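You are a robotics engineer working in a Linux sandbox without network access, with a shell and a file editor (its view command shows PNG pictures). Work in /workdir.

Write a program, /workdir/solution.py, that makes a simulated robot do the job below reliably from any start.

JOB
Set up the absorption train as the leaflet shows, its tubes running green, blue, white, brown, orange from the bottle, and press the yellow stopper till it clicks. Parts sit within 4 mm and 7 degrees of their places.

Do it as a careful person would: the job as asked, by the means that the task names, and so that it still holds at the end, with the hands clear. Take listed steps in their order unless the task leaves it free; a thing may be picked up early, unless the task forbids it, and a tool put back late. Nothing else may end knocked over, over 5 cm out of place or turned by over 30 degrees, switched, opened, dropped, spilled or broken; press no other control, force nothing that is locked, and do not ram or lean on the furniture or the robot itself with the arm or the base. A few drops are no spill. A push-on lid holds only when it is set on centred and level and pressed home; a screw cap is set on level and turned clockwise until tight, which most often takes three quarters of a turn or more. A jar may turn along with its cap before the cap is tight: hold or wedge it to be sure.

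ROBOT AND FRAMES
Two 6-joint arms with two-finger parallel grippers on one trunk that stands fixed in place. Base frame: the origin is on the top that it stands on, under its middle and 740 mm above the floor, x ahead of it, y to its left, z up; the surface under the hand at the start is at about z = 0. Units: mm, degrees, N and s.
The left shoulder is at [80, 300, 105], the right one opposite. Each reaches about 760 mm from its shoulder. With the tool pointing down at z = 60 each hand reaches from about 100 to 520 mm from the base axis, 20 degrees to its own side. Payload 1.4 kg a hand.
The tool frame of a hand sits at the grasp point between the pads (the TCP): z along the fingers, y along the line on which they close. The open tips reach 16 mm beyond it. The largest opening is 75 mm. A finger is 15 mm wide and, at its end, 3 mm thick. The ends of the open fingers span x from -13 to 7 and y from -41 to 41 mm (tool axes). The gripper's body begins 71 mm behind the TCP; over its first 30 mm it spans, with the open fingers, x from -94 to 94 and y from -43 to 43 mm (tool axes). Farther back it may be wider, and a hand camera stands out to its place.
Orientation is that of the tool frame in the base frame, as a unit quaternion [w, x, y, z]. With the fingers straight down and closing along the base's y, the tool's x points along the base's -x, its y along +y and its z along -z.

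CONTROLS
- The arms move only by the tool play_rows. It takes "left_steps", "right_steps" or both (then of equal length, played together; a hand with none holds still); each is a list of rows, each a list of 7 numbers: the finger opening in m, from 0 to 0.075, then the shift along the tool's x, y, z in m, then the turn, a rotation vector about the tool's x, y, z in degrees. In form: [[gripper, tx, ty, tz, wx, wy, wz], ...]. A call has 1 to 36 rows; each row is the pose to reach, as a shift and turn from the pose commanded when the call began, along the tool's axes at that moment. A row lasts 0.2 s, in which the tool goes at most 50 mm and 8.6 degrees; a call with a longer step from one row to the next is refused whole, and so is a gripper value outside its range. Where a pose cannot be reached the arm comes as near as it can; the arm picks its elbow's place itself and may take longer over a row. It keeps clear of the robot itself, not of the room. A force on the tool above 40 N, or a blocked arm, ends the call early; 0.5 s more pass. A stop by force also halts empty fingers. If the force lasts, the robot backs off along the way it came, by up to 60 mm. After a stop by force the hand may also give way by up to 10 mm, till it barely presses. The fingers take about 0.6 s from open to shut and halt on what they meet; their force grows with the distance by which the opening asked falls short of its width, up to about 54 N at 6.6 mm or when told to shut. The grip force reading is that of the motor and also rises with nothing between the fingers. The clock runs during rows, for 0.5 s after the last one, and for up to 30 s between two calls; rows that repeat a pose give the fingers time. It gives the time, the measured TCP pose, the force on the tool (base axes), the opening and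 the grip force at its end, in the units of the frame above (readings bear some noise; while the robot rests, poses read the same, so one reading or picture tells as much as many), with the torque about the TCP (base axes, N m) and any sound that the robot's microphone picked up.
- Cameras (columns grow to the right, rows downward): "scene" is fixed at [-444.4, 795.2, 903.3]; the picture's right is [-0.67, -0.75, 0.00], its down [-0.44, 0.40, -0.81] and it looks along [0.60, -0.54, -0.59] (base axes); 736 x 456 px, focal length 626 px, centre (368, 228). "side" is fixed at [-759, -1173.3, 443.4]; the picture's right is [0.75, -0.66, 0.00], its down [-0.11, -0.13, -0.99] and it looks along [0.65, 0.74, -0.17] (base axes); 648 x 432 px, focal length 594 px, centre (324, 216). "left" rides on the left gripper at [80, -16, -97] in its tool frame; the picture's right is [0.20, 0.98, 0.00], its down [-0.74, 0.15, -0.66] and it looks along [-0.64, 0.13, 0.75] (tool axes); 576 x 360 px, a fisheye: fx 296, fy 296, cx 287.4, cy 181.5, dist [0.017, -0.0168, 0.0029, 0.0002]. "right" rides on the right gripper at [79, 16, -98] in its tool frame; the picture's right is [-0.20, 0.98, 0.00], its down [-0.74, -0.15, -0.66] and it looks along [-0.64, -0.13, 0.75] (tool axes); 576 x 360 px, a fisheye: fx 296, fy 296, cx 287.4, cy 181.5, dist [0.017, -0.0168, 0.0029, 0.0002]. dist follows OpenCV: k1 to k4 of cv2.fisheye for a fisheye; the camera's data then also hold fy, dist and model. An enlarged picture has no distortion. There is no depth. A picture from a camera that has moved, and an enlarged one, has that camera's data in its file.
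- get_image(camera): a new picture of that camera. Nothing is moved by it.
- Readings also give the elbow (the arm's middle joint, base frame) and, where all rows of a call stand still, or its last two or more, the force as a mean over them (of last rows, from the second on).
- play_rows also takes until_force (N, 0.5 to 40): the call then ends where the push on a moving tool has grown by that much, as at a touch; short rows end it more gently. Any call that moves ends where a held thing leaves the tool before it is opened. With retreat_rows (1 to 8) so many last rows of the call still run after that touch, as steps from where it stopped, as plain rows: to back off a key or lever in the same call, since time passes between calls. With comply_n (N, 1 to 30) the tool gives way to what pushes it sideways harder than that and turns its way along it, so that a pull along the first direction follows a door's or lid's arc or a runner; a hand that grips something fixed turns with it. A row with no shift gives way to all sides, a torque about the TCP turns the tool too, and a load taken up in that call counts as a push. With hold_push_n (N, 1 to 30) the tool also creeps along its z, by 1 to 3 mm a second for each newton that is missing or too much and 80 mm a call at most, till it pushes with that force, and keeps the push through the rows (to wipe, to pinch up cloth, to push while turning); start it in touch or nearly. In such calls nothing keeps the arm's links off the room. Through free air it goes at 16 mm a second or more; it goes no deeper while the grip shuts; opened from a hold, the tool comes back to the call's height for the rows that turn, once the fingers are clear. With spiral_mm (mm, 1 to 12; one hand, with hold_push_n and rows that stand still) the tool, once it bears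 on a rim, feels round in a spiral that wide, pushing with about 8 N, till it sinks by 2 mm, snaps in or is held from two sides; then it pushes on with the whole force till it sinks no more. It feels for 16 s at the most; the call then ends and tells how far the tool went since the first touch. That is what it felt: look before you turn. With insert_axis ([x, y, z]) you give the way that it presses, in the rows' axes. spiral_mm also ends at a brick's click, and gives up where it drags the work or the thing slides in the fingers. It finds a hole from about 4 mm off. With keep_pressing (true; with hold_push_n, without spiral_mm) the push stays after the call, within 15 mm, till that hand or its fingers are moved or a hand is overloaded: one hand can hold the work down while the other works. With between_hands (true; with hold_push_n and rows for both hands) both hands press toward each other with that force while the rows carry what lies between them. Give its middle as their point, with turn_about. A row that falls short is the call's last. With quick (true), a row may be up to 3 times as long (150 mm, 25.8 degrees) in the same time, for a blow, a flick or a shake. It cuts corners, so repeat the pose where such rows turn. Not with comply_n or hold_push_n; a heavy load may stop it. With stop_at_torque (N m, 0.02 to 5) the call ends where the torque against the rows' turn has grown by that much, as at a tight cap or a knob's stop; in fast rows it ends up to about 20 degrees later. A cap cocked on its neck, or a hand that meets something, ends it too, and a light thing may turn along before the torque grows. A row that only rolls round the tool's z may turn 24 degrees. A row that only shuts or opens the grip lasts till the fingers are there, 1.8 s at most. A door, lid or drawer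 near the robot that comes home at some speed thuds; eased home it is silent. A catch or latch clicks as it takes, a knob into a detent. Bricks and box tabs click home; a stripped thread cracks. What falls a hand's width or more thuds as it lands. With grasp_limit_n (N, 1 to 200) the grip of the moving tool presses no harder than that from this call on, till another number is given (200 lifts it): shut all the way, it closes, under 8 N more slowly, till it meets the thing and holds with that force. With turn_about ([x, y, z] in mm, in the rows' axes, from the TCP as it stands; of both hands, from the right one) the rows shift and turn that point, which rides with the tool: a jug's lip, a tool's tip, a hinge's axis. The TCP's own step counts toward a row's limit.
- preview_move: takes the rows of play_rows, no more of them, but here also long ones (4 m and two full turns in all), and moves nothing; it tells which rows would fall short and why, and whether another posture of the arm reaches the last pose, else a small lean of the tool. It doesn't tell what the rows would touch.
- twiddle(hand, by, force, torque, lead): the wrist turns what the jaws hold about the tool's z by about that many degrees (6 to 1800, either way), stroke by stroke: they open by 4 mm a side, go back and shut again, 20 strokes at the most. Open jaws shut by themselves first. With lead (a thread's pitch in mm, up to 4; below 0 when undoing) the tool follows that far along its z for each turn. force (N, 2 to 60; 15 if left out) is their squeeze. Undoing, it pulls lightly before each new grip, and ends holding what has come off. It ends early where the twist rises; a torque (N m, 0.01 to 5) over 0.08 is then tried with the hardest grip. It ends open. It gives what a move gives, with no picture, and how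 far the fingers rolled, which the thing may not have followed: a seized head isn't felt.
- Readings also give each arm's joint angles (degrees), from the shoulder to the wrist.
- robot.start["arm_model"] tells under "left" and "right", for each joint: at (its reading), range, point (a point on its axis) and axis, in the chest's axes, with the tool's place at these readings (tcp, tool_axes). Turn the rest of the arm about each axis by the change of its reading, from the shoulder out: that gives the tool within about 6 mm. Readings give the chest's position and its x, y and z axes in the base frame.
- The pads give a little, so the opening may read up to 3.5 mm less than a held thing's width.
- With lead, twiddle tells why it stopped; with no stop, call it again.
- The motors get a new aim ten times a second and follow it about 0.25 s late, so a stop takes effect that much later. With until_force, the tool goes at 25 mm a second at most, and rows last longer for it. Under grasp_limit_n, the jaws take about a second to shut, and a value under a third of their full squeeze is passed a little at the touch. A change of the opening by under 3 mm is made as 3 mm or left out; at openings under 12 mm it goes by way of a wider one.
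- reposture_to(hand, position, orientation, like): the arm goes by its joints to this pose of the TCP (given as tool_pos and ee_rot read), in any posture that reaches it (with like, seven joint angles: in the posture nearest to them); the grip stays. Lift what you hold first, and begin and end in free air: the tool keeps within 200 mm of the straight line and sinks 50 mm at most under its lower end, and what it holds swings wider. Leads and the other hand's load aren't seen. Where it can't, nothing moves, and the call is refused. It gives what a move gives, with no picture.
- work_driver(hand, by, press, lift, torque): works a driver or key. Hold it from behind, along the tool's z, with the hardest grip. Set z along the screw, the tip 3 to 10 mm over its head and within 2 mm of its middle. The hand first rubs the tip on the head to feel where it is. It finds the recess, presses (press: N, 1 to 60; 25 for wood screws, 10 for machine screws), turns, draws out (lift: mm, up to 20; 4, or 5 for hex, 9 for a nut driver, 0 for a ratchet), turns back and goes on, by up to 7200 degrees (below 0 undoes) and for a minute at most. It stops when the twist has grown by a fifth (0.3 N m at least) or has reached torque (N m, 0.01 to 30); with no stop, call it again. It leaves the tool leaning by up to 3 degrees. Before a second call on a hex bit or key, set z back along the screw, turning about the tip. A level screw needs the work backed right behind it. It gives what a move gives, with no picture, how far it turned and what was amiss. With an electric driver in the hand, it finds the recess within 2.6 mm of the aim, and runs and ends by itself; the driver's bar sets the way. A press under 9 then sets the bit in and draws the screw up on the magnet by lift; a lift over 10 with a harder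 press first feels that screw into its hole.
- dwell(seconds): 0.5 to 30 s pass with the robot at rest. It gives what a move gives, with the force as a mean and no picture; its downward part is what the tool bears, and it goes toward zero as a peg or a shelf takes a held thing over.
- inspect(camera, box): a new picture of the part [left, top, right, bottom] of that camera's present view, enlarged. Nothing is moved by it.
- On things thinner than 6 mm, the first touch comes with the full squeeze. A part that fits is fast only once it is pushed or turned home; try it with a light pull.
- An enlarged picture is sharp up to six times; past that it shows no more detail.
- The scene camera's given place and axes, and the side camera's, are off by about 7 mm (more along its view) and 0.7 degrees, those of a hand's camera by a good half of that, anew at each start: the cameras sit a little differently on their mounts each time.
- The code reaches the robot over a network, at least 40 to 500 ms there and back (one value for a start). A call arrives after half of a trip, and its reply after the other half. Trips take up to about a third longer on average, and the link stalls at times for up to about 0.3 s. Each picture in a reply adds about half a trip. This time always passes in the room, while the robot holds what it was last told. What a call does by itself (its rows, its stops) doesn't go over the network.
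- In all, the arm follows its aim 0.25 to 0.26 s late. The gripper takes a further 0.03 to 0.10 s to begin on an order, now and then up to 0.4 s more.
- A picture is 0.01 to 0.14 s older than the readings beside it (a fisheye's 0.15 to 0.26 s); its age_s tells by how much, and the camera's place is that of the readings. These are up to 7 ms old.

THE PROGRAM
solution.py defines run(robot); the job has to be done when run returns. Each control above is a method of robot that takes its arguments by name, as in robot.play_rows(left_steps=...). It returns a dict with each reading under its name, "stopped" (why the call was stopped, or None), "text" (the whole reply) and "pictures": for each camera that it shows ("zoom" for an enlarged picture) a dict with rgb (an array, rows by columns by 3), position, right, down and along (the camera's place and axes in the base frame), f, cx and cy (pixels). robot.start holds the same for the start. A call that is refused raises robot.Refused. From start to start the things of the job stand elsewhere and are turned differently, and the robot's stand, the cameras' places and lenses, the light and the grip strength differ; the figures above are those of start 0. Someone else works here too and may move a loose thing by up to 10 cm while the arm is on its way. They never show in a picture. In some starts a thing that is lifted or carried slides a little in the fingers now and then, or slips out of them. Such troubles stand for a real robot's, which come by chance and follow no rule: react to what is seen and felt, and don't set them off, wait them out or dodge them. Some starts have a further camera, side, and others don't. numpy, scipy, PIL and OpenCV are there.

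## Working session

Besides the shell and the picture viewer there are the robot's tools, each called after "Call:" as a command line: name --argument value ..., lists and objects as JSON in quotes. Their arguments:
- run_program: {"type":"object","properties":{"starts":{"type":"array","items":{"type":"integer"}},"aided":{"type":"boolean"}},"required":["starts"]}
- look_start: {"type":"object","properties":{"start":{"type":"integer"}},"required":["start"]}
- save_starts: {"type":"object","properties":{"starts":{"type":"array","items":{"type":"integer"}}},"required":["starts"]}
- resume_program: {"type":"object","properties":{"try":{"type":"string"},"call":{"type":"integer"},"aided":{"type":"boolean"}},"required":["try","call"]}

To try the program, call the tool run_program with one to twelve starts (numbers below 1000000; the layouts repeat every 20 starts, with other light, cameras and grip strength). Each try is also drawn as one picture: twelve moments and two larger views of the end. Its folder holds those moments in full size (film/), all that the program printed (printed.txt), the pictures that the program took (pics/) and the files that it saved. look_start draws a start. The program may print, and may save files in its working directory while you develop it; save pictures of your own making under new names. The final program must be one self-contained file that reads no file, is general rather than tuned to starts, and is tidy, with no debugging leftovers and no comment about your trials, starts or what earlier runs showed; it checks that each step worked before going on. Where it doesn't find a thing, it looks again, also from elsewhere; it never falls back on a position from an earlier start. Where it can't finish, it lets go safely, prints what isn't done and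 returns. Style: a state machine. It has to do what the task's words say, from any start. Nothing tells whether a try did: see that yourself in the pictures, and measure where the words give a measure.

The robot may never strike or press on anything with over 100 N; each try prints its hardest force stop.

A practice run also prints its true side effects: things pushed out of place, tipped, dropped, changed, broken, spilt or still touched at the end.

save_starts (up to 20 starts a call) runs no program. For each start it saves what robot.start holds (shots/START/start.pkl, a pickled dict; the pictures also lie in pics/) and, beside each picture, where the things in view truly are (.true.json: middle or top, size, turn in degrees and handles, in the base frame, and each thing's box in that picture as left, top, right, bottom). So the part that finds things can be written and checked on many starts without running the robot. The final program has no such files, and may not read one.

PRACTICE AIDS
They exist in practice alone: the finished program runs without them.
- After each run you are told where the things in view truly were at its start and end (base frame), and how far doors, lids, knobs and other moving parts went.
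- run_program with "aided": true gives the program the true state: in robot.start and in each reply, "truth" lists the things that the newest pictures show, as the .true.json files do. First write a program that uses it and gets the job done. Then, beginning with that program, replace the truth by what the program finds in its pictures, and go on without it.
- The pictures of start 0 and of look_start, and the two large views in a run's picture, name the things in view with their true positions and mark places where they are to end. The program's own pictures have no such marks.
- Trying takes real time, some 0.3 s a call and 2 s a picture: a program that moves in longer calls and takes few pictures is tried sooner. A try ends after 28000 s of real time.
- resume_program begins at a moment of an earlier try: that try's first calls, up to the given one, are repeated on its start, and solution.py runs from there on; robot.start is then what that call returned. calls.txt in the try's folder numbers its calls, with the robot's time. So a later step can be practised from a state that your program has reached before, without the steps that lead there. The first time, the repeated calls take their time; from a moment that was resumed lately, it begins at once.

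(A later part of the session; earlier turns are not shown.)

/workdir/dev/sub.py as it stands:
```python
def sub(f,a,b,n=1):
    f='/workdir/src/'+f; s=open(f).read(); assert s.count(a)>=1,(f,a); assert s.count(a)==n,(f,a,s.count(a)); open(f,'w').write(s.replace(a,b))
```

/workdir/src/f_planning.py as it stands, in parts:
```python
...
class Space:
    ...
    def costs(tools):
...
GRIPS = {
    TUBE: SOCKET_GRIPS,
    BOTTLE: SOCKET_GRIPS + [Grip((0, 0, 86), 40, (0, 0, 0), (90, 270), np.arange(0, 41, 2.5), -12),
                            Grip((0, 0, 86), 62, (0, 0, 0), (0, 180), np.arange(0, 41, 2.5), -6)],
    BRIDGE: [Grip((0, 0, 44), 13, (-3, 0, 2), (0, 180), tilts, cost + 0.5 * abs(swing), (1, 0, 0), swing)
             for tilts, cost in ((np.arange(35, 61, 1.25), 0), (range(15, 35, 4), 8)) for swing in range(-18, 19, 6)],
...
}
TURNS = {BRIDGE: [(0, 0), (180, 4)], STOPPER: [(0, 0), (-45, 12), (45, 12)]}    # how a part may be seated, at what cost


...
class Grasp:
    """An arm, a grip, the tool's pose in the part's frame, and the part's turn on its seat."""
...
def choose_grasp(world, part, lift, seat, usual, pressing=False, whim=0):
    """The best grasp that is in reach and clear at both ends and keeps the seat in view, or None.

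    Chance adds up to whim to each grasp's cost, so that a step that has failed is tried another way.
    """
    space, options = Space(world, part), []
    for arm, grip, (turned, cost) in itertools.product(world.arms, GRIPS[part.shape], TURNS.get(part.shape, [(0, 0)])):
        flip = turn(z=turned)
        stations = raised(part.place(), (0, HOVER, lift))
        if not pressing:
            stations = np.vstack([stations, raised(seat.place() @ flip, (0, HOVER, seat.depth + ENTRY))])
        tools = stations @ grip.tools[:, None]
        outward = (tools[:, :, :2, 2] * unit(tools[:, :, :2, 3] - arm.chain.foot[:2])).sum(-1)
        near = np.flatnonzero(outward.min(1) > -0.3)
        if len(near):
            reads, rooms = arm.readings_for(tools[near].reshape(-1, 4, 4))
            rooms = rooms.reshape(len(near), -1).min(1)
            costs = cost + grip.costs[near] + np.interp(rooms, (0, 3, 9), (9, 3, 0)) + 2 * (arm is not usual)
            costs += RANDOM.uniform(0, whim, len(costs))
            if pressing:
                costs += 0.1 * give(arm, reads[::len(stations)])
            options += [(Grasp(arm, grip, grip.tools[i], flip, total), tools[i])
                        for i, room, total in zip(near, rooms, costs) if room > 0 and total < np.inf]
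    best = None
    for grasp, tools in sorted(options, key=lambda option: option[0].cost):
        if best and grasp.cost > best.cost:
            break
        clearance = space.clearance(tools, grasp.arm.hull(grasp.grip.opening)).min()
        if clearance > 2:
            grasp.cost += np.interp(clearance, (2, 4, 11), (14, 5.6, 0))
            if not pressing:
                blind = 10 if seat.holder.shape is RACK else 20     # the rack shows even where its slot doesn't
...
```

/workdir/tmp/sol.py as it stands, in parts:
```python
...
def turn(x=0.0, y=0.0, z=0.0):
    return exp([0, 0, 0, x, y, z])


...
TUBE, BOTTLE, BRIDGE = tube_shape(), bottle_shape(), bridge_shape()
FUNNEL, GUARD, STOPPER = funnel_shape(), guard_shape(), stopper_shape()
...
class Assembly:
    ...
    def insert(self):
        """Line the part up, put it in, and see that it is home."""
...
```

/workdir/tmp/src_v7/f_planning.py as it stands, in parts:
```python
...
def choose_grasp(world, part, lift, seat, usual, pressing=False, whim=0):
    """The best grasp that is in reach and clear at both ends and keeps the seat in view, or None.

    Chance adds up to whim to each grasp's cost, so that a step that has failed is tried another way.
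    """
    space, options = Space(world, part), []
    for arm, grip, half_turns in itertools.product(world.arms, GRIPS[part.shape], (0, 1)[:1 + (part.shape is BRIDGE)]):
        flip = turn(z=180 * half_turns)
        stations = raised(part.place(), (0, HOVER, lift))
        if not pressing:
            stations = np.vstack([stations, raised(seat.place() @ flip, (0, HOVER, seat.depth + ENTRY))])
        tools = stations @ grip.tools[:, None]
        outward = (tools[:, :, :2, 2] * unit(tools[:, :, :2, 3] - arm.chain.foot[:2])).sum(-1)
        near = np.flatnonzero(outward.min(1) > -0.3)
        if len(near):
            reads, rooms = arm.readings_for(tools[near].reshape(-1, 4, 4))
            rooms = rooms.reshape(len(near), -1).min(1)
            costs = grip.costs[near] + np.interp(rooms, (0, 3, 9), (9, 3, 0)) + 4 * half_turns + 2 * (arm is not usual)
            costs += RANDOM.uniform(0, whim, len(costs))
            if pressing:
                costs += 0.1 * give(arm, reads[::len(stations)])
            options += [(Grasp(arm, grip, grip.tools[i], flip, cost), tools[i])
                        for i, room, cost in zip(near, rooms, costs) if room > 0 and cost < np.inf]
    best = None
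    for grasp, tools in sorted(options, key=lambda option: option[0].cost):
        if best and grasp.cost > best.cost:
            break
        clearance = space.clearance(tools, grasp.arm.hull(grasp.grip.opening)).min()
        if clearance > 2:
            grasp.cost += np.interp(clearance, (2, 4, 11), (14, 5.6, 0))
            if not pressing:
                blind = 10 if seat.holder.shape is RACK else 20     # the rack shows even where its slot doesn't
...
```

```bash
cd /workdir && cat dev/tail.py dev/build.py dev/events.py && python3 - <<'E'
import sys
sys.path.insert(0,'dev')
from sub import sub
sub('f_planning.py', '''TURNS = {BRIDGE: [(0, 0), (180, 4)], STOPPER: [(0, 0), (-45, 12), (45, 12)]}    # how a part may be seated, at what cost
''', '')
sub('f_planning.py', '''    for arm, grip, (turned, cost) in itertools.product(world.arms, GRIPS[part.shape], TURNS.get(part.shape, [(0, 0)])):
        flip = turn(z=turned)
''', '''    for arm, grip, half_turns in itertools.product(world.arms, GRIPS[part.shape], (0, 1)[:1 + (part.shape is BRIDGE)]):
        flip = turn(z=180 * half_turns)
''')
sub('f_planning.py', '''            costs = cost + grip.costs[near] + np.interp(rooms, (0, 3, 9), (9, 3, 0)) + 2 * (arm is not usual)
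''', '''            costs = grip.costs[near] + np.interp(rooms, (0, 3, 9), (9, 3, 0)) + 4 * half_turns + 2 * (arm is not usual)
''')
sub('f_planning.py', '''            options += [(Grasp(arm, grip, grip.tools[i], flip, total), tools[i])
                        for i, room, total in zip(near, rooms, costs) if room > 0 and total < np.inf]
''', '''            options += [(Grasp(arm, grip, grip.tools[i], flip, cost), tools[i])
                        for i, room, cost in zip(near, rooms, costs) if room > 0 and cost < np.inf]
''')
E
diff -r tmp/src_v7 src; ls; ls runs 2>/dev/null | tail -5
```

```text
# ---- development hooks
import pickle, time, os, io, traceback
np.set_printoptions(precision=1, suppress=True, linewidth=200)
SHARED = {n: v for n, v in list(globals().items()) if isinstance(v, Shape)}
SHARED.update({f"grip{n}{i}": g for n, s in list(SHARED.items()) for i, g in enumerate(GRIPS.get(s, []))})
class _P(pickle.Pickler):
    def persistent_id(s, o):
        if isinstance(o, Spy): return "robot"
        if isinstance(o, (Shape, Grip)):
            for n, v in SHARED.items():
                if v is o: return n
        if isinstance(o, State): return "state:" + o.name
        if isinstance(o, type) and globals().get(o.__name__) is o: return "class:" + o.__name__
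    def reducer_override(s, o):
        if isinstance(o, Shot): return (Shot, (o.picture,))
        return NotImplemented
class _U(pickle.Unpickler):
    robot = None
    def persistent_load(s, n):
        if n == "robot": return s.robot
        if n.startswith("state:"): return State[n[6:]]
        if n.startswith("class:"): return globals()[n[6:]]
        return SHARED[n]
def dump(o, name):
    with open(name, "wb") as f: _P(f).dump(o)
def undump(name, robot=None):
    u = _U(open(name, "rb")); u.robot = robot; return u.load()
class Spy:
    def __init__(s, robot): s.robot, s.start, s.Refused, s.calls, s.truth, s.time = robot, robot.start, robot.Refused, 0, {}, 0
    def __getattr__(s, n):
        f = getattr(s.robot, n)
        def call(**k):
            s.calls += 1
            r = f(**k); s.last = r; s.time = r.get("time", s.time)
            if r.get("truth"): s.truth = r["truth"]
            return r
        return call
DEV = type("D", (), dict(n=0, fits=[], moves=[], shot=None, spy=None, verbose=1, a=None))
_shot = Shot.__init__
def shot_init(s, p): _shot(s, p); s.picture = p
Shot.__init__ = shot_init
def draw(world, arm, shot, fits):
    im = shot.rgb.copy()
    for t, share, anywhere in fits:
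        v = world.view(arm, t); E = world.edges(shot, t, v, world.screens(arm, t) if t in world.things else [], anywhere)
        if len(E) == 0: continue
        u, n = shot.project(v, E); d, c = shot.edges_near(u, n, E[:, 6:], 2)
        for p, ok in zip(u, (c * np.exp(-d * d)).max(1)):
            cv2.circle(im, (int(p[0] * 16), int(p[1] * 16)), 10, (0, 255, 255) if ok > 0.4 else (255, 0, 255) if share else (255, 0, 0), -1, cv2.LINE_AA, 4)
    return np.ascontiguousarray(im[::-1, ::-1])
_pic = Hands.picture
def picture(s, arm, focus=None):
    shot = _pic(s, arm, focus); DEV.n = DEV.spy.calls; DEV.fits = []
    dump((DEV.a, arm, shot), f"look{DEV.n:03d}.pkl"); return shot
Hands.picture = picture
_loc = World.locate
def locate(s, arm, shot, thing, anywhere=False, **k):
    before = s.view(arm, thing); t = time.time(); r = _loc(s, arm, shot, thing, anywhere, **k)
    if DEV.spy is None: return r
    DEV.fits.append((thing, r, anywhere)); d = log(inv(before) @ s.view(arm, thing))
    print(f"    [{DEV.n}] {arm.name[0]} {thing.name} {r:.2f} d={d}" + (f" {time.time()-t:.0f}s" if time.time() - t > 1 else ""))
    im = draw(s, arm, shot, DEV.fits)
    cv2.putText(im, f"{DEV.n} " + " ".join(f"{t.name[:6]}:{r:.2f}" for t, r, _ in DEV.fits), (3, 14), 0, 0.45, (255, 255, 0), 1, cv2.LINE_AA)
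    cv2.imwrite(f"o{DEV.n:03d}.jpg", im[..., ::-1], [1, 92]); return r
World.locate = locate
_play = Hands.play
def play(s, arm, commands, **k):
    goal = commands[-1]; start = arm.read; r = _play(s, arm, commands, **k); last = DEV.spy.last; arm.force = np.array(last[arm.name + "_ft_force"])
    DEV.moves.append((DEV.spy.calls, arm.name, goal, arm.read, arm.force, r))
    extra = {a: b for a, b in last.items() if not any(w in a for w in ("left", "right", "chest", "pictures", "text", "time", "truth", "so far")) and b}
    if extra: builtins.print(f"[{DEV.spy.calls}]", DEV.a.state.name, str(extra)[:150])
    if DEV.verbose or not r or extra:
        print(f"  ({DEV.spy.calls}) {arm.name[0]} n={len(commands)} at {arm.place()[:3, 3]} lag {difference(goal, arm.read)} F {arm.force} w {arm.width} g {last[arm.name + '_gripper_force']}", k or "", "" if r else "SHORT " + str([a for a in last if "reach" in a]), extra or "")
    return r
Hands.play = play
def wrap(name):
    f = getattr(Assembly, name)
    def g(s):
        if DEV.spy is None: return f(s)
        dump((s, DEV.spy.calls), f"state{DEV.spy.calls:03d}.pkl")
        print(f"== {name} {s.step.part.name if s.steps else ''} call {DEV.spy.calls} t={DEV.spy.time}")
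        if STOP_AT and s.steps and STOP_AT(s, name): return State.DONE
        r = f(s)
        if name == "approach" and s.step.grip is not None:
            z = (s.step.part.place() @ s.step.grasp)[:3, 2]; print(f"   grasp az {heading(z):.0f} tilt {angle(z, np.array([0, 0, -1])):.0f} point {s.step.grip.point}")
        return r
    setattr(Assembly, name, g)
for st in State:
    if st is not State.DONE: wrap(st.name.lower())
RESUME, STOP_AT, AFTER = None, None, None
import builtins
def print(*a, file=None, **k):
    if DEV.spy is None: return builtins.print(*a, **k)
    with open("log.txt", "a") as f: builtins.print(*a, file=f)
    line = " ".join(map(str, a))
    if LOUD or line[:1].isalpha() and "placed" not in line: builtins.print(f"[{DEV.spy.calls}]", line[:200])
LOUD = False
def trace(*a): print(' ', *[round(float(x), 1) if isinstance(x, float) else x for x in a])
def run(robot):
    DEV.spy = spy = Spy(robot)
    try:
        if RESUME:
            a, spy.calls = undump(RESUME, spy)
        else:
            a = Assembly(spy)
        DEV.a = a
        if "experiment" in globals(): experiment(a)
        else: a.run()
        if AFTER: AFTER(a)
    except Exception: builtins.print(traceback.format_exc()[-700:])
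    pickle.dump(DEV.moves, open("moves.pkl", "wb"))
    print("real", time.process_time())
def _after(name, f):
    g0 = getattr(Assembly, name)
    def g(s, *a, **k):
        r = g0(s, *a, **k)
        if DEV.spy is not None: f(s, r)
        return r
    setattr(Assembly, name, g)
for _n in ("tip_in", "peck_in", "lower_in", "insert"): _after(_n, lambda s, r, n=_n: trace(n, r, s.height()))
_after("check", lambda s, r: trace(f"{s.step.part.name} placed", difference(s.step.target(), s.step.part.place()).round(1)))
_fw = find_way
def find_way(arm, goal, space, points, margin):
    t = time.process_time(); r = _fw(arm, goal, space, points, margin)
    if DEV.spy is not None: trace("way", margin, r and len(r), "%.1fs" % (time.process_time() - t), space.clearance(np.array([arm.place(), goal]), points))
    return r
import sys,glob
def source(): return ''.join(open(f).read() for f in sorted(glob.glob('/workdir/src/*.py')))
if __name__=='__main__':
    s=source()
    for extra in sys.argv[1:]: s+='\n\n'+(open(f'/workdir/dev/{extra}.py').read() if extra.isidentifier() else extra+'\n')
    open('/workdir/solution.py','w').write(s)
import sys,re,glob,numpy as np
for r in sys.argv[1:]:
  for d in sorted(glob.glob(f'/workdir/runs/{int(r):03d}_*')):
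    state=part=''; out=[]
    for l in open(d+'/log.txt'):
        m=re.match(r'== (\w+) (.*) call',l)
        if m: state,part=m.groups()
        m=re.match(r'\s+\[(\d+)\] [lr] (.*) ([\d.]+) d=\[(.*)\]',l)
        if m and m[2]==part and state in('lift','carry','insert'):
            v=np.array(m[4].split(),float)
            if np.abs(v).max()>4.5 or float(m[3])<0.55: out.append(f'{m[1]} {state} {part} {m[3]} {v}')
        if 'left the tool' in l: out.append(state+' '+part+' '+l[:90].strip())
    print(d[-12:],*out,sep='\n    ')
diff -r tmp/src_v7/f_planning.py src/f_planning.py
115c115
<     """A way to hold a part: the point held, its width, the spot on the pads, and the hand's directions."""
---
>     """A way to hold a part: the point held, its width, the spot on the pads, and the hand's directions.
117c117,120
<     def __init__(self, point, width, pad, azimuths, tilts, cost=0.0, axis=UP):
---
>     What is held is round about the axis, so the hand may be swung about it, and the part may roll.
>     """
> 
>     def __init__(self, point, width, pad, azimuths, tilts, cost=0.0, axis=UP, swing=0.0):
120,121c123,124
<         options = list(itertools.product(azimuths, tilts))
<         self.tools = np.array([shift(*point) @ pointing(*option) @ shift(*-np.array(pad)) for option in options])
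---
>         options, held = list(itertools.product(azimuths, tilts)), shift(*point) @ turn(*swing * np.array(axis))
>         self.tools = np.array([held @ pointing(*option) @ shift(*-np.array(pad)) for option in options])
136c139,140
<     BRIDGE: [Grip((0, 0, 44), 13, (-3, 0, 2), (0, 180), np.arange(35, 61, 1.25), axis=(1, 0, 0))],
---
>     BRIDGE: [Grip((0, 0, 44), 13, (-3, 0, 2), (0, 180), tilts, cost + 0.5 * abs(swing), (1, 0, 0), swing)
>              for tilts, cost in ((np.arange(35, 61, 1.25), 0), (range(15, 35, 4), 8)) for swing in range(-18, 19, 6)],
dev
pics
runs
shots
solution.py
src
start0
tmp
050_start8
051_start17
051_start3
051_start5
051_start8
```

```bash
cd /workdir && python3 dev/build.py tail "GRIPS[BRIDGE] = [GRIPS[BRIDGE][0], GRIPS[BRIDGE][6]]" && tail -3 solution.py
```

```text
GRIPS[BRIDGE] = [GRIPS[BRIDGE][0], GRIPS[BRIDGE][6]]
```

Call:
run_program --starts '[8,3]' --aided true

```text
start 8: the program ran to its end; ended at 734 s after 435 calls; force stops 0; side effects: none; picture: runs/052_start8/film.png
truly, at the start (base frame, mm): absorption rack middle [213.0, -35.0, 41.0], turned -86.0 degrees; two-necked bottle middle [186.0, 289.0, 64.0], turned -91.0 degrees; green absorption tube middle [305.0, 240.0, 63.0], turned -89.0 degrees; blue absorption tube middle [301.0, 378.0, 63.0], turned -88.0 degrees; white absorption tube middle [307.0, 194.0, 63.0], turned -88.0 degrees; brown absorption tube middle [303.0, 332.0, 63.0], turned -88.0 degrees; orange absorption tube middle [302.0, 286.0, 63.0], turned -88.0 degrees; glass bridge middle [170.0, -302.0, 30.0], turned -90.0 degrees; glass bridge middle [170.0, -418.0, 30.0], turned -90.0 degrees; glass bridge middle [230.0, -302.0, 30.0], turned -90.0 degrees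; glass bridge middle [230.0, -418.0, 30.0], turned -90.0 degrees; glass bridge middle [290.0, -302.0, 30.0], turned -90.0 degrees; guard tube middle [350.0, -410.0, 49.0], turned -90.0 degrees; dropping funnel middle [350.0, -310.0, 57.0], turned -90.0 degrees; funnel stopper middle [290.0, -418.0, 21.0], turned 90.0 degrees; absorption tube tray middle [253.0, 285.0, 27.0], turned -88.0 degrees
truly, at the end (base frame, mm): absorption rack middle [213.0, -35.0, 41.0], turned -86.0 degrees; two-necked bottle middle [204.0, 90.0, 77.0], turned -86.0 degrees; green absorption tube middle [208.0, 40.0, 76.0], turned -86.0 degrees; blue absorption tube middle [211.0, -9.0, 76.0], turned -86.0 degrees; white absorption tube middle [214.0, -59.0, 76.0], turned -86.0 degrees; brown absorption tube middle [218.0, -109.0, 76.0], turned -86.0 degrees; orange absorption tube middle [221.0, -159.0, 76.0], turned -87.0 degrees; glass bridge middle [170.0, -302.0, 30.0], turned -90.0 degrees; glass bridge middle [229.0, 18.0, 150.0], turned 96.0 degrees; glass bridge middle [230.0, -302.0, 30.0], turned -90.0 degrees; glass bridge middle [236.0, -82.0, 150.0], turned 96.0 degrees; glass bridge middle [290.0, -302.0, 30.0], turned -90.0 degrees; guard tube middle [350.0, -410.0, 49.0], turned -90.0 degrees; dropping funnel middle [350.0, -310.0, 57.0], turned -90.0 degrees; funnel stopper middle [290.0, -418.0, 21.0], turned 90.0 degrees; bridge tray middle [255.0, -360.0, 9.0], turned -90.0 degrees
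[224] insert: the orange tube doesn't go home
[320] grasp: the fingers didn't close on the bottle-green bridge
[328] approach: the left arm was stopped on its way
[329] SEARCH {'stopped': 'stopped in row 3 (left hand): the arm was blocked (forearm on the other arm); the commanded pose is now the measured one'}
[342] approach: the left arm was stopped on its way
[356] approach: the left arm was stopped on its way
[366] approach: the left arm was stopped on its way
[378] approach: the left arm was stopped on its way
[404] grasp: the fingers didn't close on the bottle-green bridge
[428] grasp: the fingers didn't close on the bottle-green bridge
[429] Not done: placing the bottle-green bridge, placing the blue-white bridge, placing the brown-orange bridge, placing the guard tube, placing the funnel, placing the stopper, pressing the stopper
[435] real 86.72088019

start 3: the program ran to its end; ended at 846 s after 517 calls; force stops 0; side effects: none; picture: runs/052_start3/film.png
truly, at the start (base frame, mm): absorption rack middle [269.0, 64.0, 41.0], turned -93.0 degrees; two-necked bottle middle [223.0, 401.0, 64.0], turned -94.0 degrees; green absorption tube middle [340.0, 346.0, 63.0], turned -94.0 degrees; blue absorption tube middle [350.0, 484.0, 63.0], turned -94.0 degrees; white absorption tube middle [337.0, 302.0, 63.0], turned -94.0 degrees; brown absorption tube middle [347.0, 437.0, 63.0], turned -94.0 degrees; orange absorption tube middle [343.0, 392.0, 63.0], turned -94.0 degrees; glass bridge middle [220.0, -202.0, 30.0], turned -90.0 degrees; glass bridge middle [220.0, -318.0, 30.0], turned -90.0 degrees; glass bridge middle [280.0, -202.0, 30.0], turned -90.0 degrees; glass bridge middle [280.0, -318.0, 30.0], turned -90.0 degrees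; glass bridge middle [340.0, -202.0, 30.0], turned -90.0 degrees; guard tube middle [400.0, -310.0, 49.0], turned -90.0 degrees; dropping funnel middle [400.0, -210.0, 57.0], turned -90.0 degrees; funnel stopper middle [340.0, -318.0, 21.0], turned 90.0 degrees; bridge tray middle [305.0, -260.0, 9.0], turned -90.0 degrees
truly, at the end (base frame, mm): absorption rack middle [269.0, 64.0, 41.0], turned -93.0 degrees; two-necked bottle middle [275.0, 189.0, 77.0], turned -93.0 degrees; green absorption tube middle [273.0, 139.0, 76.0], turned -93.0 degrees; blue absorption tube middle [270.0, 89.0, 76.0], turned -93.0 degrees; white absorption tube middle [268.0, 39.0, 76.0], turned -93.0 degrees; brown absorption tube middle [265.0, -11.0, 76.0], turned -93.0 degrees; orange absorption tube middle [263.0, -61.0, 76.0], turned -93.0 degrees; glass bridge middle [255.0, 165.0, 150.0], turned -93.0 degrees; glass bridge middle [291.0, 114.0, 150.0], turned -92.0 degrees; glass bridge middle [251.0, 66.0, 151.0], turned -93.0 degrees; glass bridge middle [287.0, 15.0, 150.0], turned 87.0 degrees; glass bridge middle [246.0, -33.0, 151.0], turned -92.0 degrees; guard tube middle [284.0, -59.0, 169.0], turned -90.0 degrees; dropping funnel middle [295.0, 189.0, 177.0], turned -92.0 degrees; funnel stopper middle [295.0, 189.0, 233.0], turned 87.0 degrees; absorption tube tray middle [293.0, 396.0, 27.0], turned -94.0 degrees
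[308] insert: the bottle-green bridge doesn't go in
[353] insert: the blue-white bridge doesn't go in
[510] PRESS {'heard': 'snap'}
[517] real 97.243355338
```

```bash
cd /workdir && sed -n '/== approach bottle-green/,$p' runs/052_start8/log.txt | cut -c1-220 | head -150
```

```text
== approach bottle-green bridge call 306 t=498.7
  way 22 2 0.3s [12.8 22. ]
  (307) r n=25 at [ 280.9 -455.   248.6] lag [-0.2  0.3 -0.9  0.1  0.1  0.3] F [-0.9  1.4 -2.7] w 29.2 g 0.1   
  way 22 4 3.3s [22.  11.1]
  (309) l n=42 at [ 175.3 -302.    79.9] lag [-0.3  0.3  1.2  0.1  0.2  0.3] F [1.  0.5 1.3] w 28.5 g 0.1   
  (310) l n=1 at [ 175.3 -301.9   79.9] lag [-0.3  0.4  1.2  0.1  0.2  0.3] F [-0.5 -1.1  0.3] w 28.5 g 0.1   
    [311] l tray 0.63 d=[-0.1  1.4  0.4  0.5 -0.1  0.2]
    [311] l bottle-green bridge 0.89 d=[-0.  -0.2  0.7 -1.  -0.2 -0. ]
   grasp az -77 tilt 56 point [ 0.  0. 44.]
== grasp bottle-green bridge call 311 t=520.3
  (312) l n=5 at [ 175.9 -303.8   76.6] lag [-0.5 -0.9 28.9 -0.6 -0.5  0.4] F [-0.4  0.3  1.5] w 28.5 g 0.1  SHORT ['left hand out of reach, approached as far as the arm can'] 
  (313) l n=1 at [ 175.7 -304.    76.6] lag [-0.2 -0.2  0.  -0.  -0.   0. ] F [ 0.8  0.2 -0.3] w 28.5 g 0.0   
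    [314] l bottle-green bridge 0.90 d=[-0.2 -0.3 -0.3 -0.   0.  -0. ]
    [314] l fingers 0.88 d=[ 0. -0.  0. -0. -0. -0.]
  (315) l n=5 at [ 175.9 -304.2   76.7] lag [-0.4 -1.3 29.1 -0.7 -0.5  0.5] F [-0.6  0.3  0.7] w 28.5 g 0.0  SHORT ['left hand out of reach, approached as far as the arm can'] 
  (316) l n=5 at [ 175.9 -304.2   76.6] lag [-0.4 -1.3 29.  -0.7 -0.5  0.5] F [-0.4  0.6  1.2] w 28.5 g 0.0  SHORT ['left hand out of reach, approached as far as the arm can'] 
  (317) l n=5 at [ 175.9 -304.1   76.5] lag [-0.4 -1.2 28.9 -0.6 -0.7  0.5] F [0.5 0.2 1.1] w 28.5 g 0.1  SHORT ['left hand out of reach, approached as far as the arm can'] 
  (318) l n=5 at [ 175.9 -304.1   76.5] lag [-0.4 -1.2 28.9 -0.6 -0.7  0.5] F [0.4 0.6 0.4] w 28.5 g 0.0  SHORT ['left hand out of reach, approached as far as the arm can'] 
  (319) l n=5 at [ 176.  -304.1   76.4] lag [-0.3 -1.2 28.8 -0.6 -0.7  0.5] F [0.3 0.5 0.6] w 28.5 g 0.0  SHORT ['left hand out of reach, approached as far as the arm can'] 
  (320) l n=3 at [ 175.6 -304.6   75.7] lag [-0.4 -0.5 -0.7 -0.2  0.2  0. ] F [0.3 0.4 1. ] w 0.0 g 41.6 {'grasp_limit_n': 50}  
grasp: the fingers didn't close on the bottle-green bridge
== retry bottle-green bridge call 320 t=530.6
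  (321) l n=4 at [ 175.6 -301.7   78.1] lag [ -0.4   2.6 -17.1   1.4   0.3  -0.1] F [-0.6  0.5 -0.4] w 0.0 g 41.5   
== search bottle-green bridge call 321 t=532.2
  way 22 2 0.3s [ 9.9 22. ]
  (322) l n=10 at [ 151.3 -228.2  108.5] lag [ 0.9  0.9 -6.1  0.7  0.6 -0.5] F [-0.1  0.3  0. ] w 0.0 g 41.9   
  (323) l n=1 at [ 151.1 -228.2  108.3] lag [ 0.7  0.9 -6.2  0.7  0.6 -0.5] F [ 0.7  1.7 -0.6] w 0.0 g 41.5   
    [324] l fingers 0.00 d=[0. 0. 0. 0. 0. 0.]
    [324] l tray 0.87 d=[ 0.5 -1.5 -0.1 -0.4 -0.2 -0. ]
  way 22 1 0.0s [22.  20.4]
  (325) l n=13 at [ 154.5 -227.5  110.7] lag [  0.4   3.   -4.7 -25.9  39.8  28.4] F [ 0.5  2.6 -1.3] w 0.0 g 41.3  SHORT ['left hand out of reach, approached as far as the arm can'] 
  (326) l n=1 at [ 154.5 -227.5  110.7] lag [ 0.  0.  0. -0. -0. -0.] F [-0.3  2.1 -0.6] w 0.0 g 41.6   
    [327] l fingers 0.00 d=[ 0.  0.  0. -0. -0. -0.]
    [327] l bottle-green bridge 0.87 d=[ 0.  -0.8 -0.8  0.9  0.2 -0.1]
== approach bottle-green bridge call 327 t=539.5
  way 22 2 0.3s [22. 10.]
  (328) l n=13 at [ 159.9 -228.3  108.1] lag [-14.2  77.4  22.3  27.6 -13.6  -0.9] F [0.7 1.1 0.4] w 29.0 g 0.1  SHORT ['left hand out of reach, approached as far as the arm can'] 
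approach: the left arm was stopped on its way
== retry bottle-green bridge call 328 t=541.7
== search bottle-green bridge call 328 t=541.7
  way 22 1 0.0s [22. 22.]
  (329) l n=10 at [ 161.8 -225.1  109.2] lag [-17.  -10.7 -75.1 -22.5  28.6  19.1] F [-0.8 -1.5  0.8] w 29.0 g 0.0  SHORT ['left hand out of reach, approached as far as the arm can'] {'stopped': 'stopped in row 3 (left h
  way 22 1 0.0s [22. 22.]
  (330) l n=14 at [ 163.5 -223.9  111.5] lag [ 19.3 -25.5 -33.8 -38.8  41.9  40.9] F [-0.4 -7.4  1.8] w 29.0 g 0.1  SHORT ['left hand out of reach, approached as far as the arm can'] 
  way 22 2 0.2s [22. 22.]
  (331) l n=18 at [ 163.5 -223.6  110.5] lag [ 15.8  20.5 -69.5  14.6 -59.7 -36.2] F [ 0.1 -0.2 -0.8] w 29.0 g 0.1  SHORT ['left hand out of reach, approached as far as the arm can'] 
  (332) l n=1 at [ 163.5 -223.6  110.5] lag [0. 0. 0. 0. 0. 0.] F [-0.3  0.2 -0.4] w 29.0 g 0.1   
    [333] l fingers 0.78 d=[-0. -0. -0. -0.  0. -0.]
    [333] l tray 0.88 d=[ 0.2 -0.6  0.5 -0.1 -0.1 -0. ]
  way 22 3 0.4s [22. 22.]
  (334) l n=22 at [211.5  83.  208.4] lag [-0.2 -3.5  1.4 -0.5 -0.2 -0.3] F [ 0.6 -0.7  1.3] w 29.0 g 0.1   
  (335) l n=1 at [211.5  83.  208.4] lag [-0.2 -3.5  1.4 -0.5 -0.2 -0.3] F [ 0.  -0.2  0.1] w 29.0 g 0.1   
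    [336] l fingers 0.86 d=[-0. -0. -0. -0.  0. -0.]
    [336] l rack 0.89 d=[ 0.3  0.7  0.3 -0.1 -0.1 -0. ]
  way 22 3 0.7s [22. 22.]
  (337) l n=20 at [ 170.5 -204.1  157.5] lag [22.7 20.8 43.1 -1.2  2.7  2.5] F [1.7 1.1 0.1] w 29.0 g 0.1  SHORT ['left hand out of reach, approached as far as the arm can'] 
  way 22 1 0.0s [22. 22.]
  (338) l n=8 at [ 170.4 -204.1  157.5] lag [ 20.8  -2.8   2.2  -4.  -27.5 -14.2] F [1.7 0.6 0.6] w 29.0 g 0.1  SHORT ['left hand out of reach, approached as far as the arm can'] 
  way 22 1 0.0s [22. 22.]
  (339) l n=7 at [ 166.6 -222.2  143.7] lag [-4.9 -0.8 -4.4  0.7 -0.9 -0.9] F [0.  1.4 0.1] w 29.0 g 0.0   
  (340) l n=1 at [ 166.6 -222.2  143.7] lag [-4.9 -0.8 -4.4  0.7 -0.9 -0.9] F [-0.2  1.8 -0.4] w 29.0 g 0.1   
    [341] l fingers 0.95 d=[-0. -0. -0. -0.  0. -0.]
    [341] l bottle-green bridge 0.85 d=[ 0.3  1.4 -0.1 -1.  -1.   0. ]
== approach bottle-green bridge call 341 t=563.5
  way 22 2 0.7s [22.   9.5]
  (342) l n=14 at [ 157.2 -242.5  145.4] lag [-21.5  59.8  64.7  26.2 -29.  -18.4] F [ 1.1 -5.   2.9] w 29.2 g 0.4  SHORT ['left hand out of reach, approached as far as the arm can'] 
approach: the left arm was stopped on its way
== retry bottle-green bridge call 342 t=566.2
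== search bottle-green bridge call 342 t=566.2
  way 22 1 0.0s [22. 22.]
  (343) l n=8 at [ 160.3 -240.9  151. ] lag [ -6.1 -41.1 -60.5 -11.7  29.9   0.6] F [-0.5  2.8 -0.8] w 29.0 g 0.1  SHORT ['left hand out of reach, approached as far as the arm can'] 
  way 22 1 0.0s [22. 22.]
  (344) l n=10 at [ 299.5 -112.4  227. ] lag [-0.7 -0.6  2.2 -0.4 -0.6  0.2] F [-0.8  1.3 -0.2] w 29.0 g 0.0   
  (345) l n=1 at [ 299.5 -112.4  227. ] lag [-0.7 -0.6  2.2 -0.4 -0.6  0.2] F [ 0.   1.  -0.6] w 29.0 g 0.1   
    [346] l fingers 0.84 d=[-0. -0.  0. -0.  0. -0.]
    [346] l tray 0.92 d=[-0.4  0.9 -0.1 -0.1  0.   0.2]
  way 22 3 0.4s [22.  10.2]
  (347) l n=18 at [181.9 103.1 162.3] lag [ 0.   0.6  0.1 -0.4 -0.3 -0.4] F [0.2 0.8 0.7] w 29.0 g 0.0   
  (348) l n=1 at [181.6 102.7 161.4] lag [-0.3  0.2 -0.8 -0.1 -0.3 -0.4] F [ 0.9 -0.1 -0.2] w 29.0 g 0.0   
  (349) l n=1 at [181.6 102.7 161.4] lag [-0.3  0.2 -0.8 -0.1 -0.3 -0.4] F [ 1.1  1.  -0.2] w 29.0 g 0.0   
    [350] l fingers 0.97 d=[ 0. -0. -0. -0.  0. -0.]
    [350] l rack 0.78 d=[ 0.4  0.1 -0.3 -0.1 -0.2 -0. ]
  way 22 3 2.4s [10.8 22. ]
  (351) l n=23 at [ 175.2 -171.   202.4] lag [40.1 53.1 49.7  0.3 -6.2 -4.6] F [-0.2  8.5 -4.3] w 29.0 g 0.0  SHORT ['left hand out of reach, approached as far as the arm can'] 
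  way 22 2 0.3s [22.  16.3]
  (352) l n=16 at [ 175.2 -171.1  202.5] lag [ 80.1  14.5  28.8 -19.4  42.5  31.6] F [1.3 2.8 0. ] w 29.0 g 0.0  SHORT ['left hand out of reach, approached as far as the arm can'] 
  way 22 1 0.0s [22. 22.]
  (353) l n=8 at [ 175.8 -172.   201.6] lag [  0.4  76.   65.9  14.7  -8.1 -29.1] F [ 0.3  2.4 -1.8] w 29.0 g 0.1  SHORT ['left hand out of reach, approached as far as the arm can'] 
  (354) l n=1 at [ 175.8 -172.   201.7] lag [ 0.   0.   0.1 -0.  -0.  -0. ] F [-1.2  3.   0. ] w 29.0 g 0.0   
    [355] l fingers 0.81 d=[-0. -0. -0. -0.  0. -0.]
    [355] l bottle-green bridge 0.81 d=[ 0.3 -1.6 -0.   1.4  1.  -0.1]
== approach bottle-green bridge call 355 t=589.3
  way 22 2 0.4s [22.   9.8]
  (356) l n=15 at [ 176.3 -171.9  201.8] lag [  2.1 133.6 122.6  31.5 -24.2 -10.8] F [1.1 3.1 0.4] w 29.0 g 0.1  SHORT ['left hand out of reach, approached as far as the arm can'] 
approach: the left arm was stopped on its way
== retry bottle-green bridge call 356 t=591.4
== search bottle-green bridge call 356 t=591.4
  way 22 1 0.0s [22. 22.]
  (357) l n=10 at [ 290.  -145.8  227.5] lag [ -5.5 -10.5  -4.7  -1.1  -0.2  -0.3] F [ 1.5 -3.3  2.3] w 29.0 g 0.1   
  (358) l n=1 at [ 290.3 -145.6  227.1] lag [ -5.2 -10.3  -5.1  -1.   -0.2  -0.1] F [ 0.2 -0.6  0.5] w 29.0 g 0.1   
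    [359] l fingers 0.73 d=[-0. -0.  0. -0.  0. -0.]
    [359] l tray 0.89 d=[-0.2  1.6  0.1  0.  -0.   0.3]
  way 22 3 0.4s [22.  12.5]
  (360) l n=20 at [211.  102.8 146.5] lag [-3.4 -9.1 -8.4 -1.2 -0.2 -0.3] F [-1.4 -0.2 -0.9] w 29.0 g 0.1   
  (361) l n=1 at [211.  102.8 146.4] lag [-3.4 -9.1 -8.5 -1.2 -0.2 -0.3] F [0.1 0.4 0.4] w 29.0 g 0.1   
    [362] l fingers 0.88 d=[ 0. -0.  0. -0. -0. -0.]
    [362] l rack 0.76 d=[ 0.4  1.2 -1.  -0.6 -0.1  0.1]
  way 22 3 0.8s [ 8.4 22. ]
  (363) l n=23 at [ 162.8 -246.6  115.6] lag [-6.  -8.8 -5.9 -0.4 -0.1 -0.4] F [0.3 1.4 0.8] w 29.0 g 0.0   
  (364) l n=1 at [ 162.7 -246.6  115.7] lag [-6.1 -8.8 -5.8 -0.4 -0.1 -0.4] F [0.8 1.1 0. ] w 29.0 g 0.0   
    [365] l fingers 0.90 d=[ 0. -0. -0. -0.  0. -0.]
    [365] l bottle-green bridge 0.93 d=[ 0.7 -1.1  0.6 -1.  -0.5 -0. ]
== approach bottle-green bridge call 365 t=609.8
  way 22 3 1.2s [22. 10.]
  (366) l n=23 at [ 146.5 -255.5  190.4] lag [-33.5  40.2 105.   14.4 -58.1 -41.8] F [ 1.1  0.5 -1.2] w 29.0 g 0.1  SHORT ['left hand out of reach, approached as far as the arm can'] 
approach: the left arm was stopped on its way
== retry bottle-green bridge call 366 t=613.8
== search bottle-green bridge call 366 t=613.8
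  way 22 1 0.0s [22. 22.]
  (367) l n=7 at [ 243.2 -188.7  210.1] lag [-3.3 -3.1 12.4 -2.5  0.1 -0.1] F [-1.   1.  -0.4] w 29.0 g 0.1   
  (368) l n=1 at [ 243.1 -188.7  210. ] lag [-3.4 -3.1 12.4 -2.5  0.1 -0.1] F [-0.7  1.5 -0.5] w 29.0 g 0.1   
    [369] l fingers 0.87 d=[-0. -0.  0. -0.  0. -0.]
    [369] l tray 0.90 d=[ 0.1  2.8  0.7  0.1 -0.1  0.4]
  way 22 2 0.5s [22. 22.]
  (370) l n=17 at [176.3  97.5 173.9] lag [-4.1 -6.7  0.8 -2.7  0.   0.3] F [ 0.7 -0.9  0.9] w 29.0 g 0.0   
  (371) l n=1 at [176.3  97.5 173.9] lag [-4.1 -6.7  0.8 -2.7  0.   0.3] F [ 0.3 -1.1 -0.1] w 29.0 g 0.0   
    [372] l fingers 0.97 d=[ 0. -0. -0. -0.  0. -0.]
    [372] l rack 0.78 d=[ 0.6  0.1  0.4 -0.1 -0.2 -0.1]
  way 22 3 2.5s [19.4 14.3]
  (373) l n=24 at [ 123.9 -236.4  134.4] lag [ 7.2 -2.3 22.  -4.3 -0.2  0.1] F [-0.6  2.6  0.3] w 29.0 g 0.1  SHORT ['left hand out of reach, approached as far as the arm can'] 
  way 22 1 0.0s [22. 22.]
  (374) l n=9 at [ 166.2 -200.8  143.1] lag [-1.2 -0.  -0.4  0.5 -0.1  0.2] F [ 2.6 -7.1  3.1] w 29.0 g 0.0   
  (375) l n=1 at [ 167.5 -200.4  141.9] lag [ 0.1  0.4 -1.6  0.6 -0.1  0.3] F [ 0.1 -1.   1.3] w 29.0 g 0.0   
  (376) l n=1 at [ 167.5 -200.4  141.9] lag [ 0.1  0.4 -1.6  0.6 -0.1  0.3] F [ 0.3 -0.2  0.9] w 29.0 g 0.0   
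    [377] l fingers 0.00 d=[ 0. -0. -0.  0.  0. -0.]
    [377] l bottle-green bridge 0.94 d=[-0.6  0.5 -1.1  0.   0.4  0.1]
== approach bottle-green bridge call 377 t=636.0
  way 22 3 0.6s [21.5  9.9]
  (378) l n=21 at [ 145.  -265.8  149.2] lag [-31.9  37.3  73.6  12.2  -8.4 -26.9] F [ 0.5  3.6 -0.6] w 29.2 g 0.7  SHORT ['left hand out of reach, approached as far as the arm can'] 
approach: the left arm was stopped on its way
== retry bottle-green bridge call 378 t=640.0
== search bottle-green bridge call 378 t=640.0
  way 22 1 0.0s [22. 22.]
  (379) l n=8 at [ 190.7 -174.8  181.2] lag [-1.7 -7.7  1.  -2.5 -0.1  0.6] F [-0.1 -0.5 -0.2] w 29.0 g 0.0   
  (380) l n=1 at [ 190.6 -174.8  181.3] lag [-1.8 -7.7  1.1 -2.7 -0.1  0.7] F [-0.3 -0.1  0.4] w 29.0 g 0.0   
    [381] l fingers 0.89 d=[ 0. -0. -0. -0. -0.  0.]
    [381] l tray 0.93 d=[ 0.4 -0.6  0.2 -0.2 -0.1 -0. ]
  way 22 2 0.3s [22. 22.]
  (382) l n=19 at [131.4  41.  146.4] lag [-5.4 -8.5 -7.7 -2.2 -0.1  1. ] F [ 0.1 -1.   0.3] w 29.0 g 0.0   
  (383) l n=1 at [131.4  41.1 146.4] lag [-5.4 -8.4 -7.7 -2.2 -0.1  1. ] F [0.4 0.1 0.2] w 29.0 g 0.1   
```

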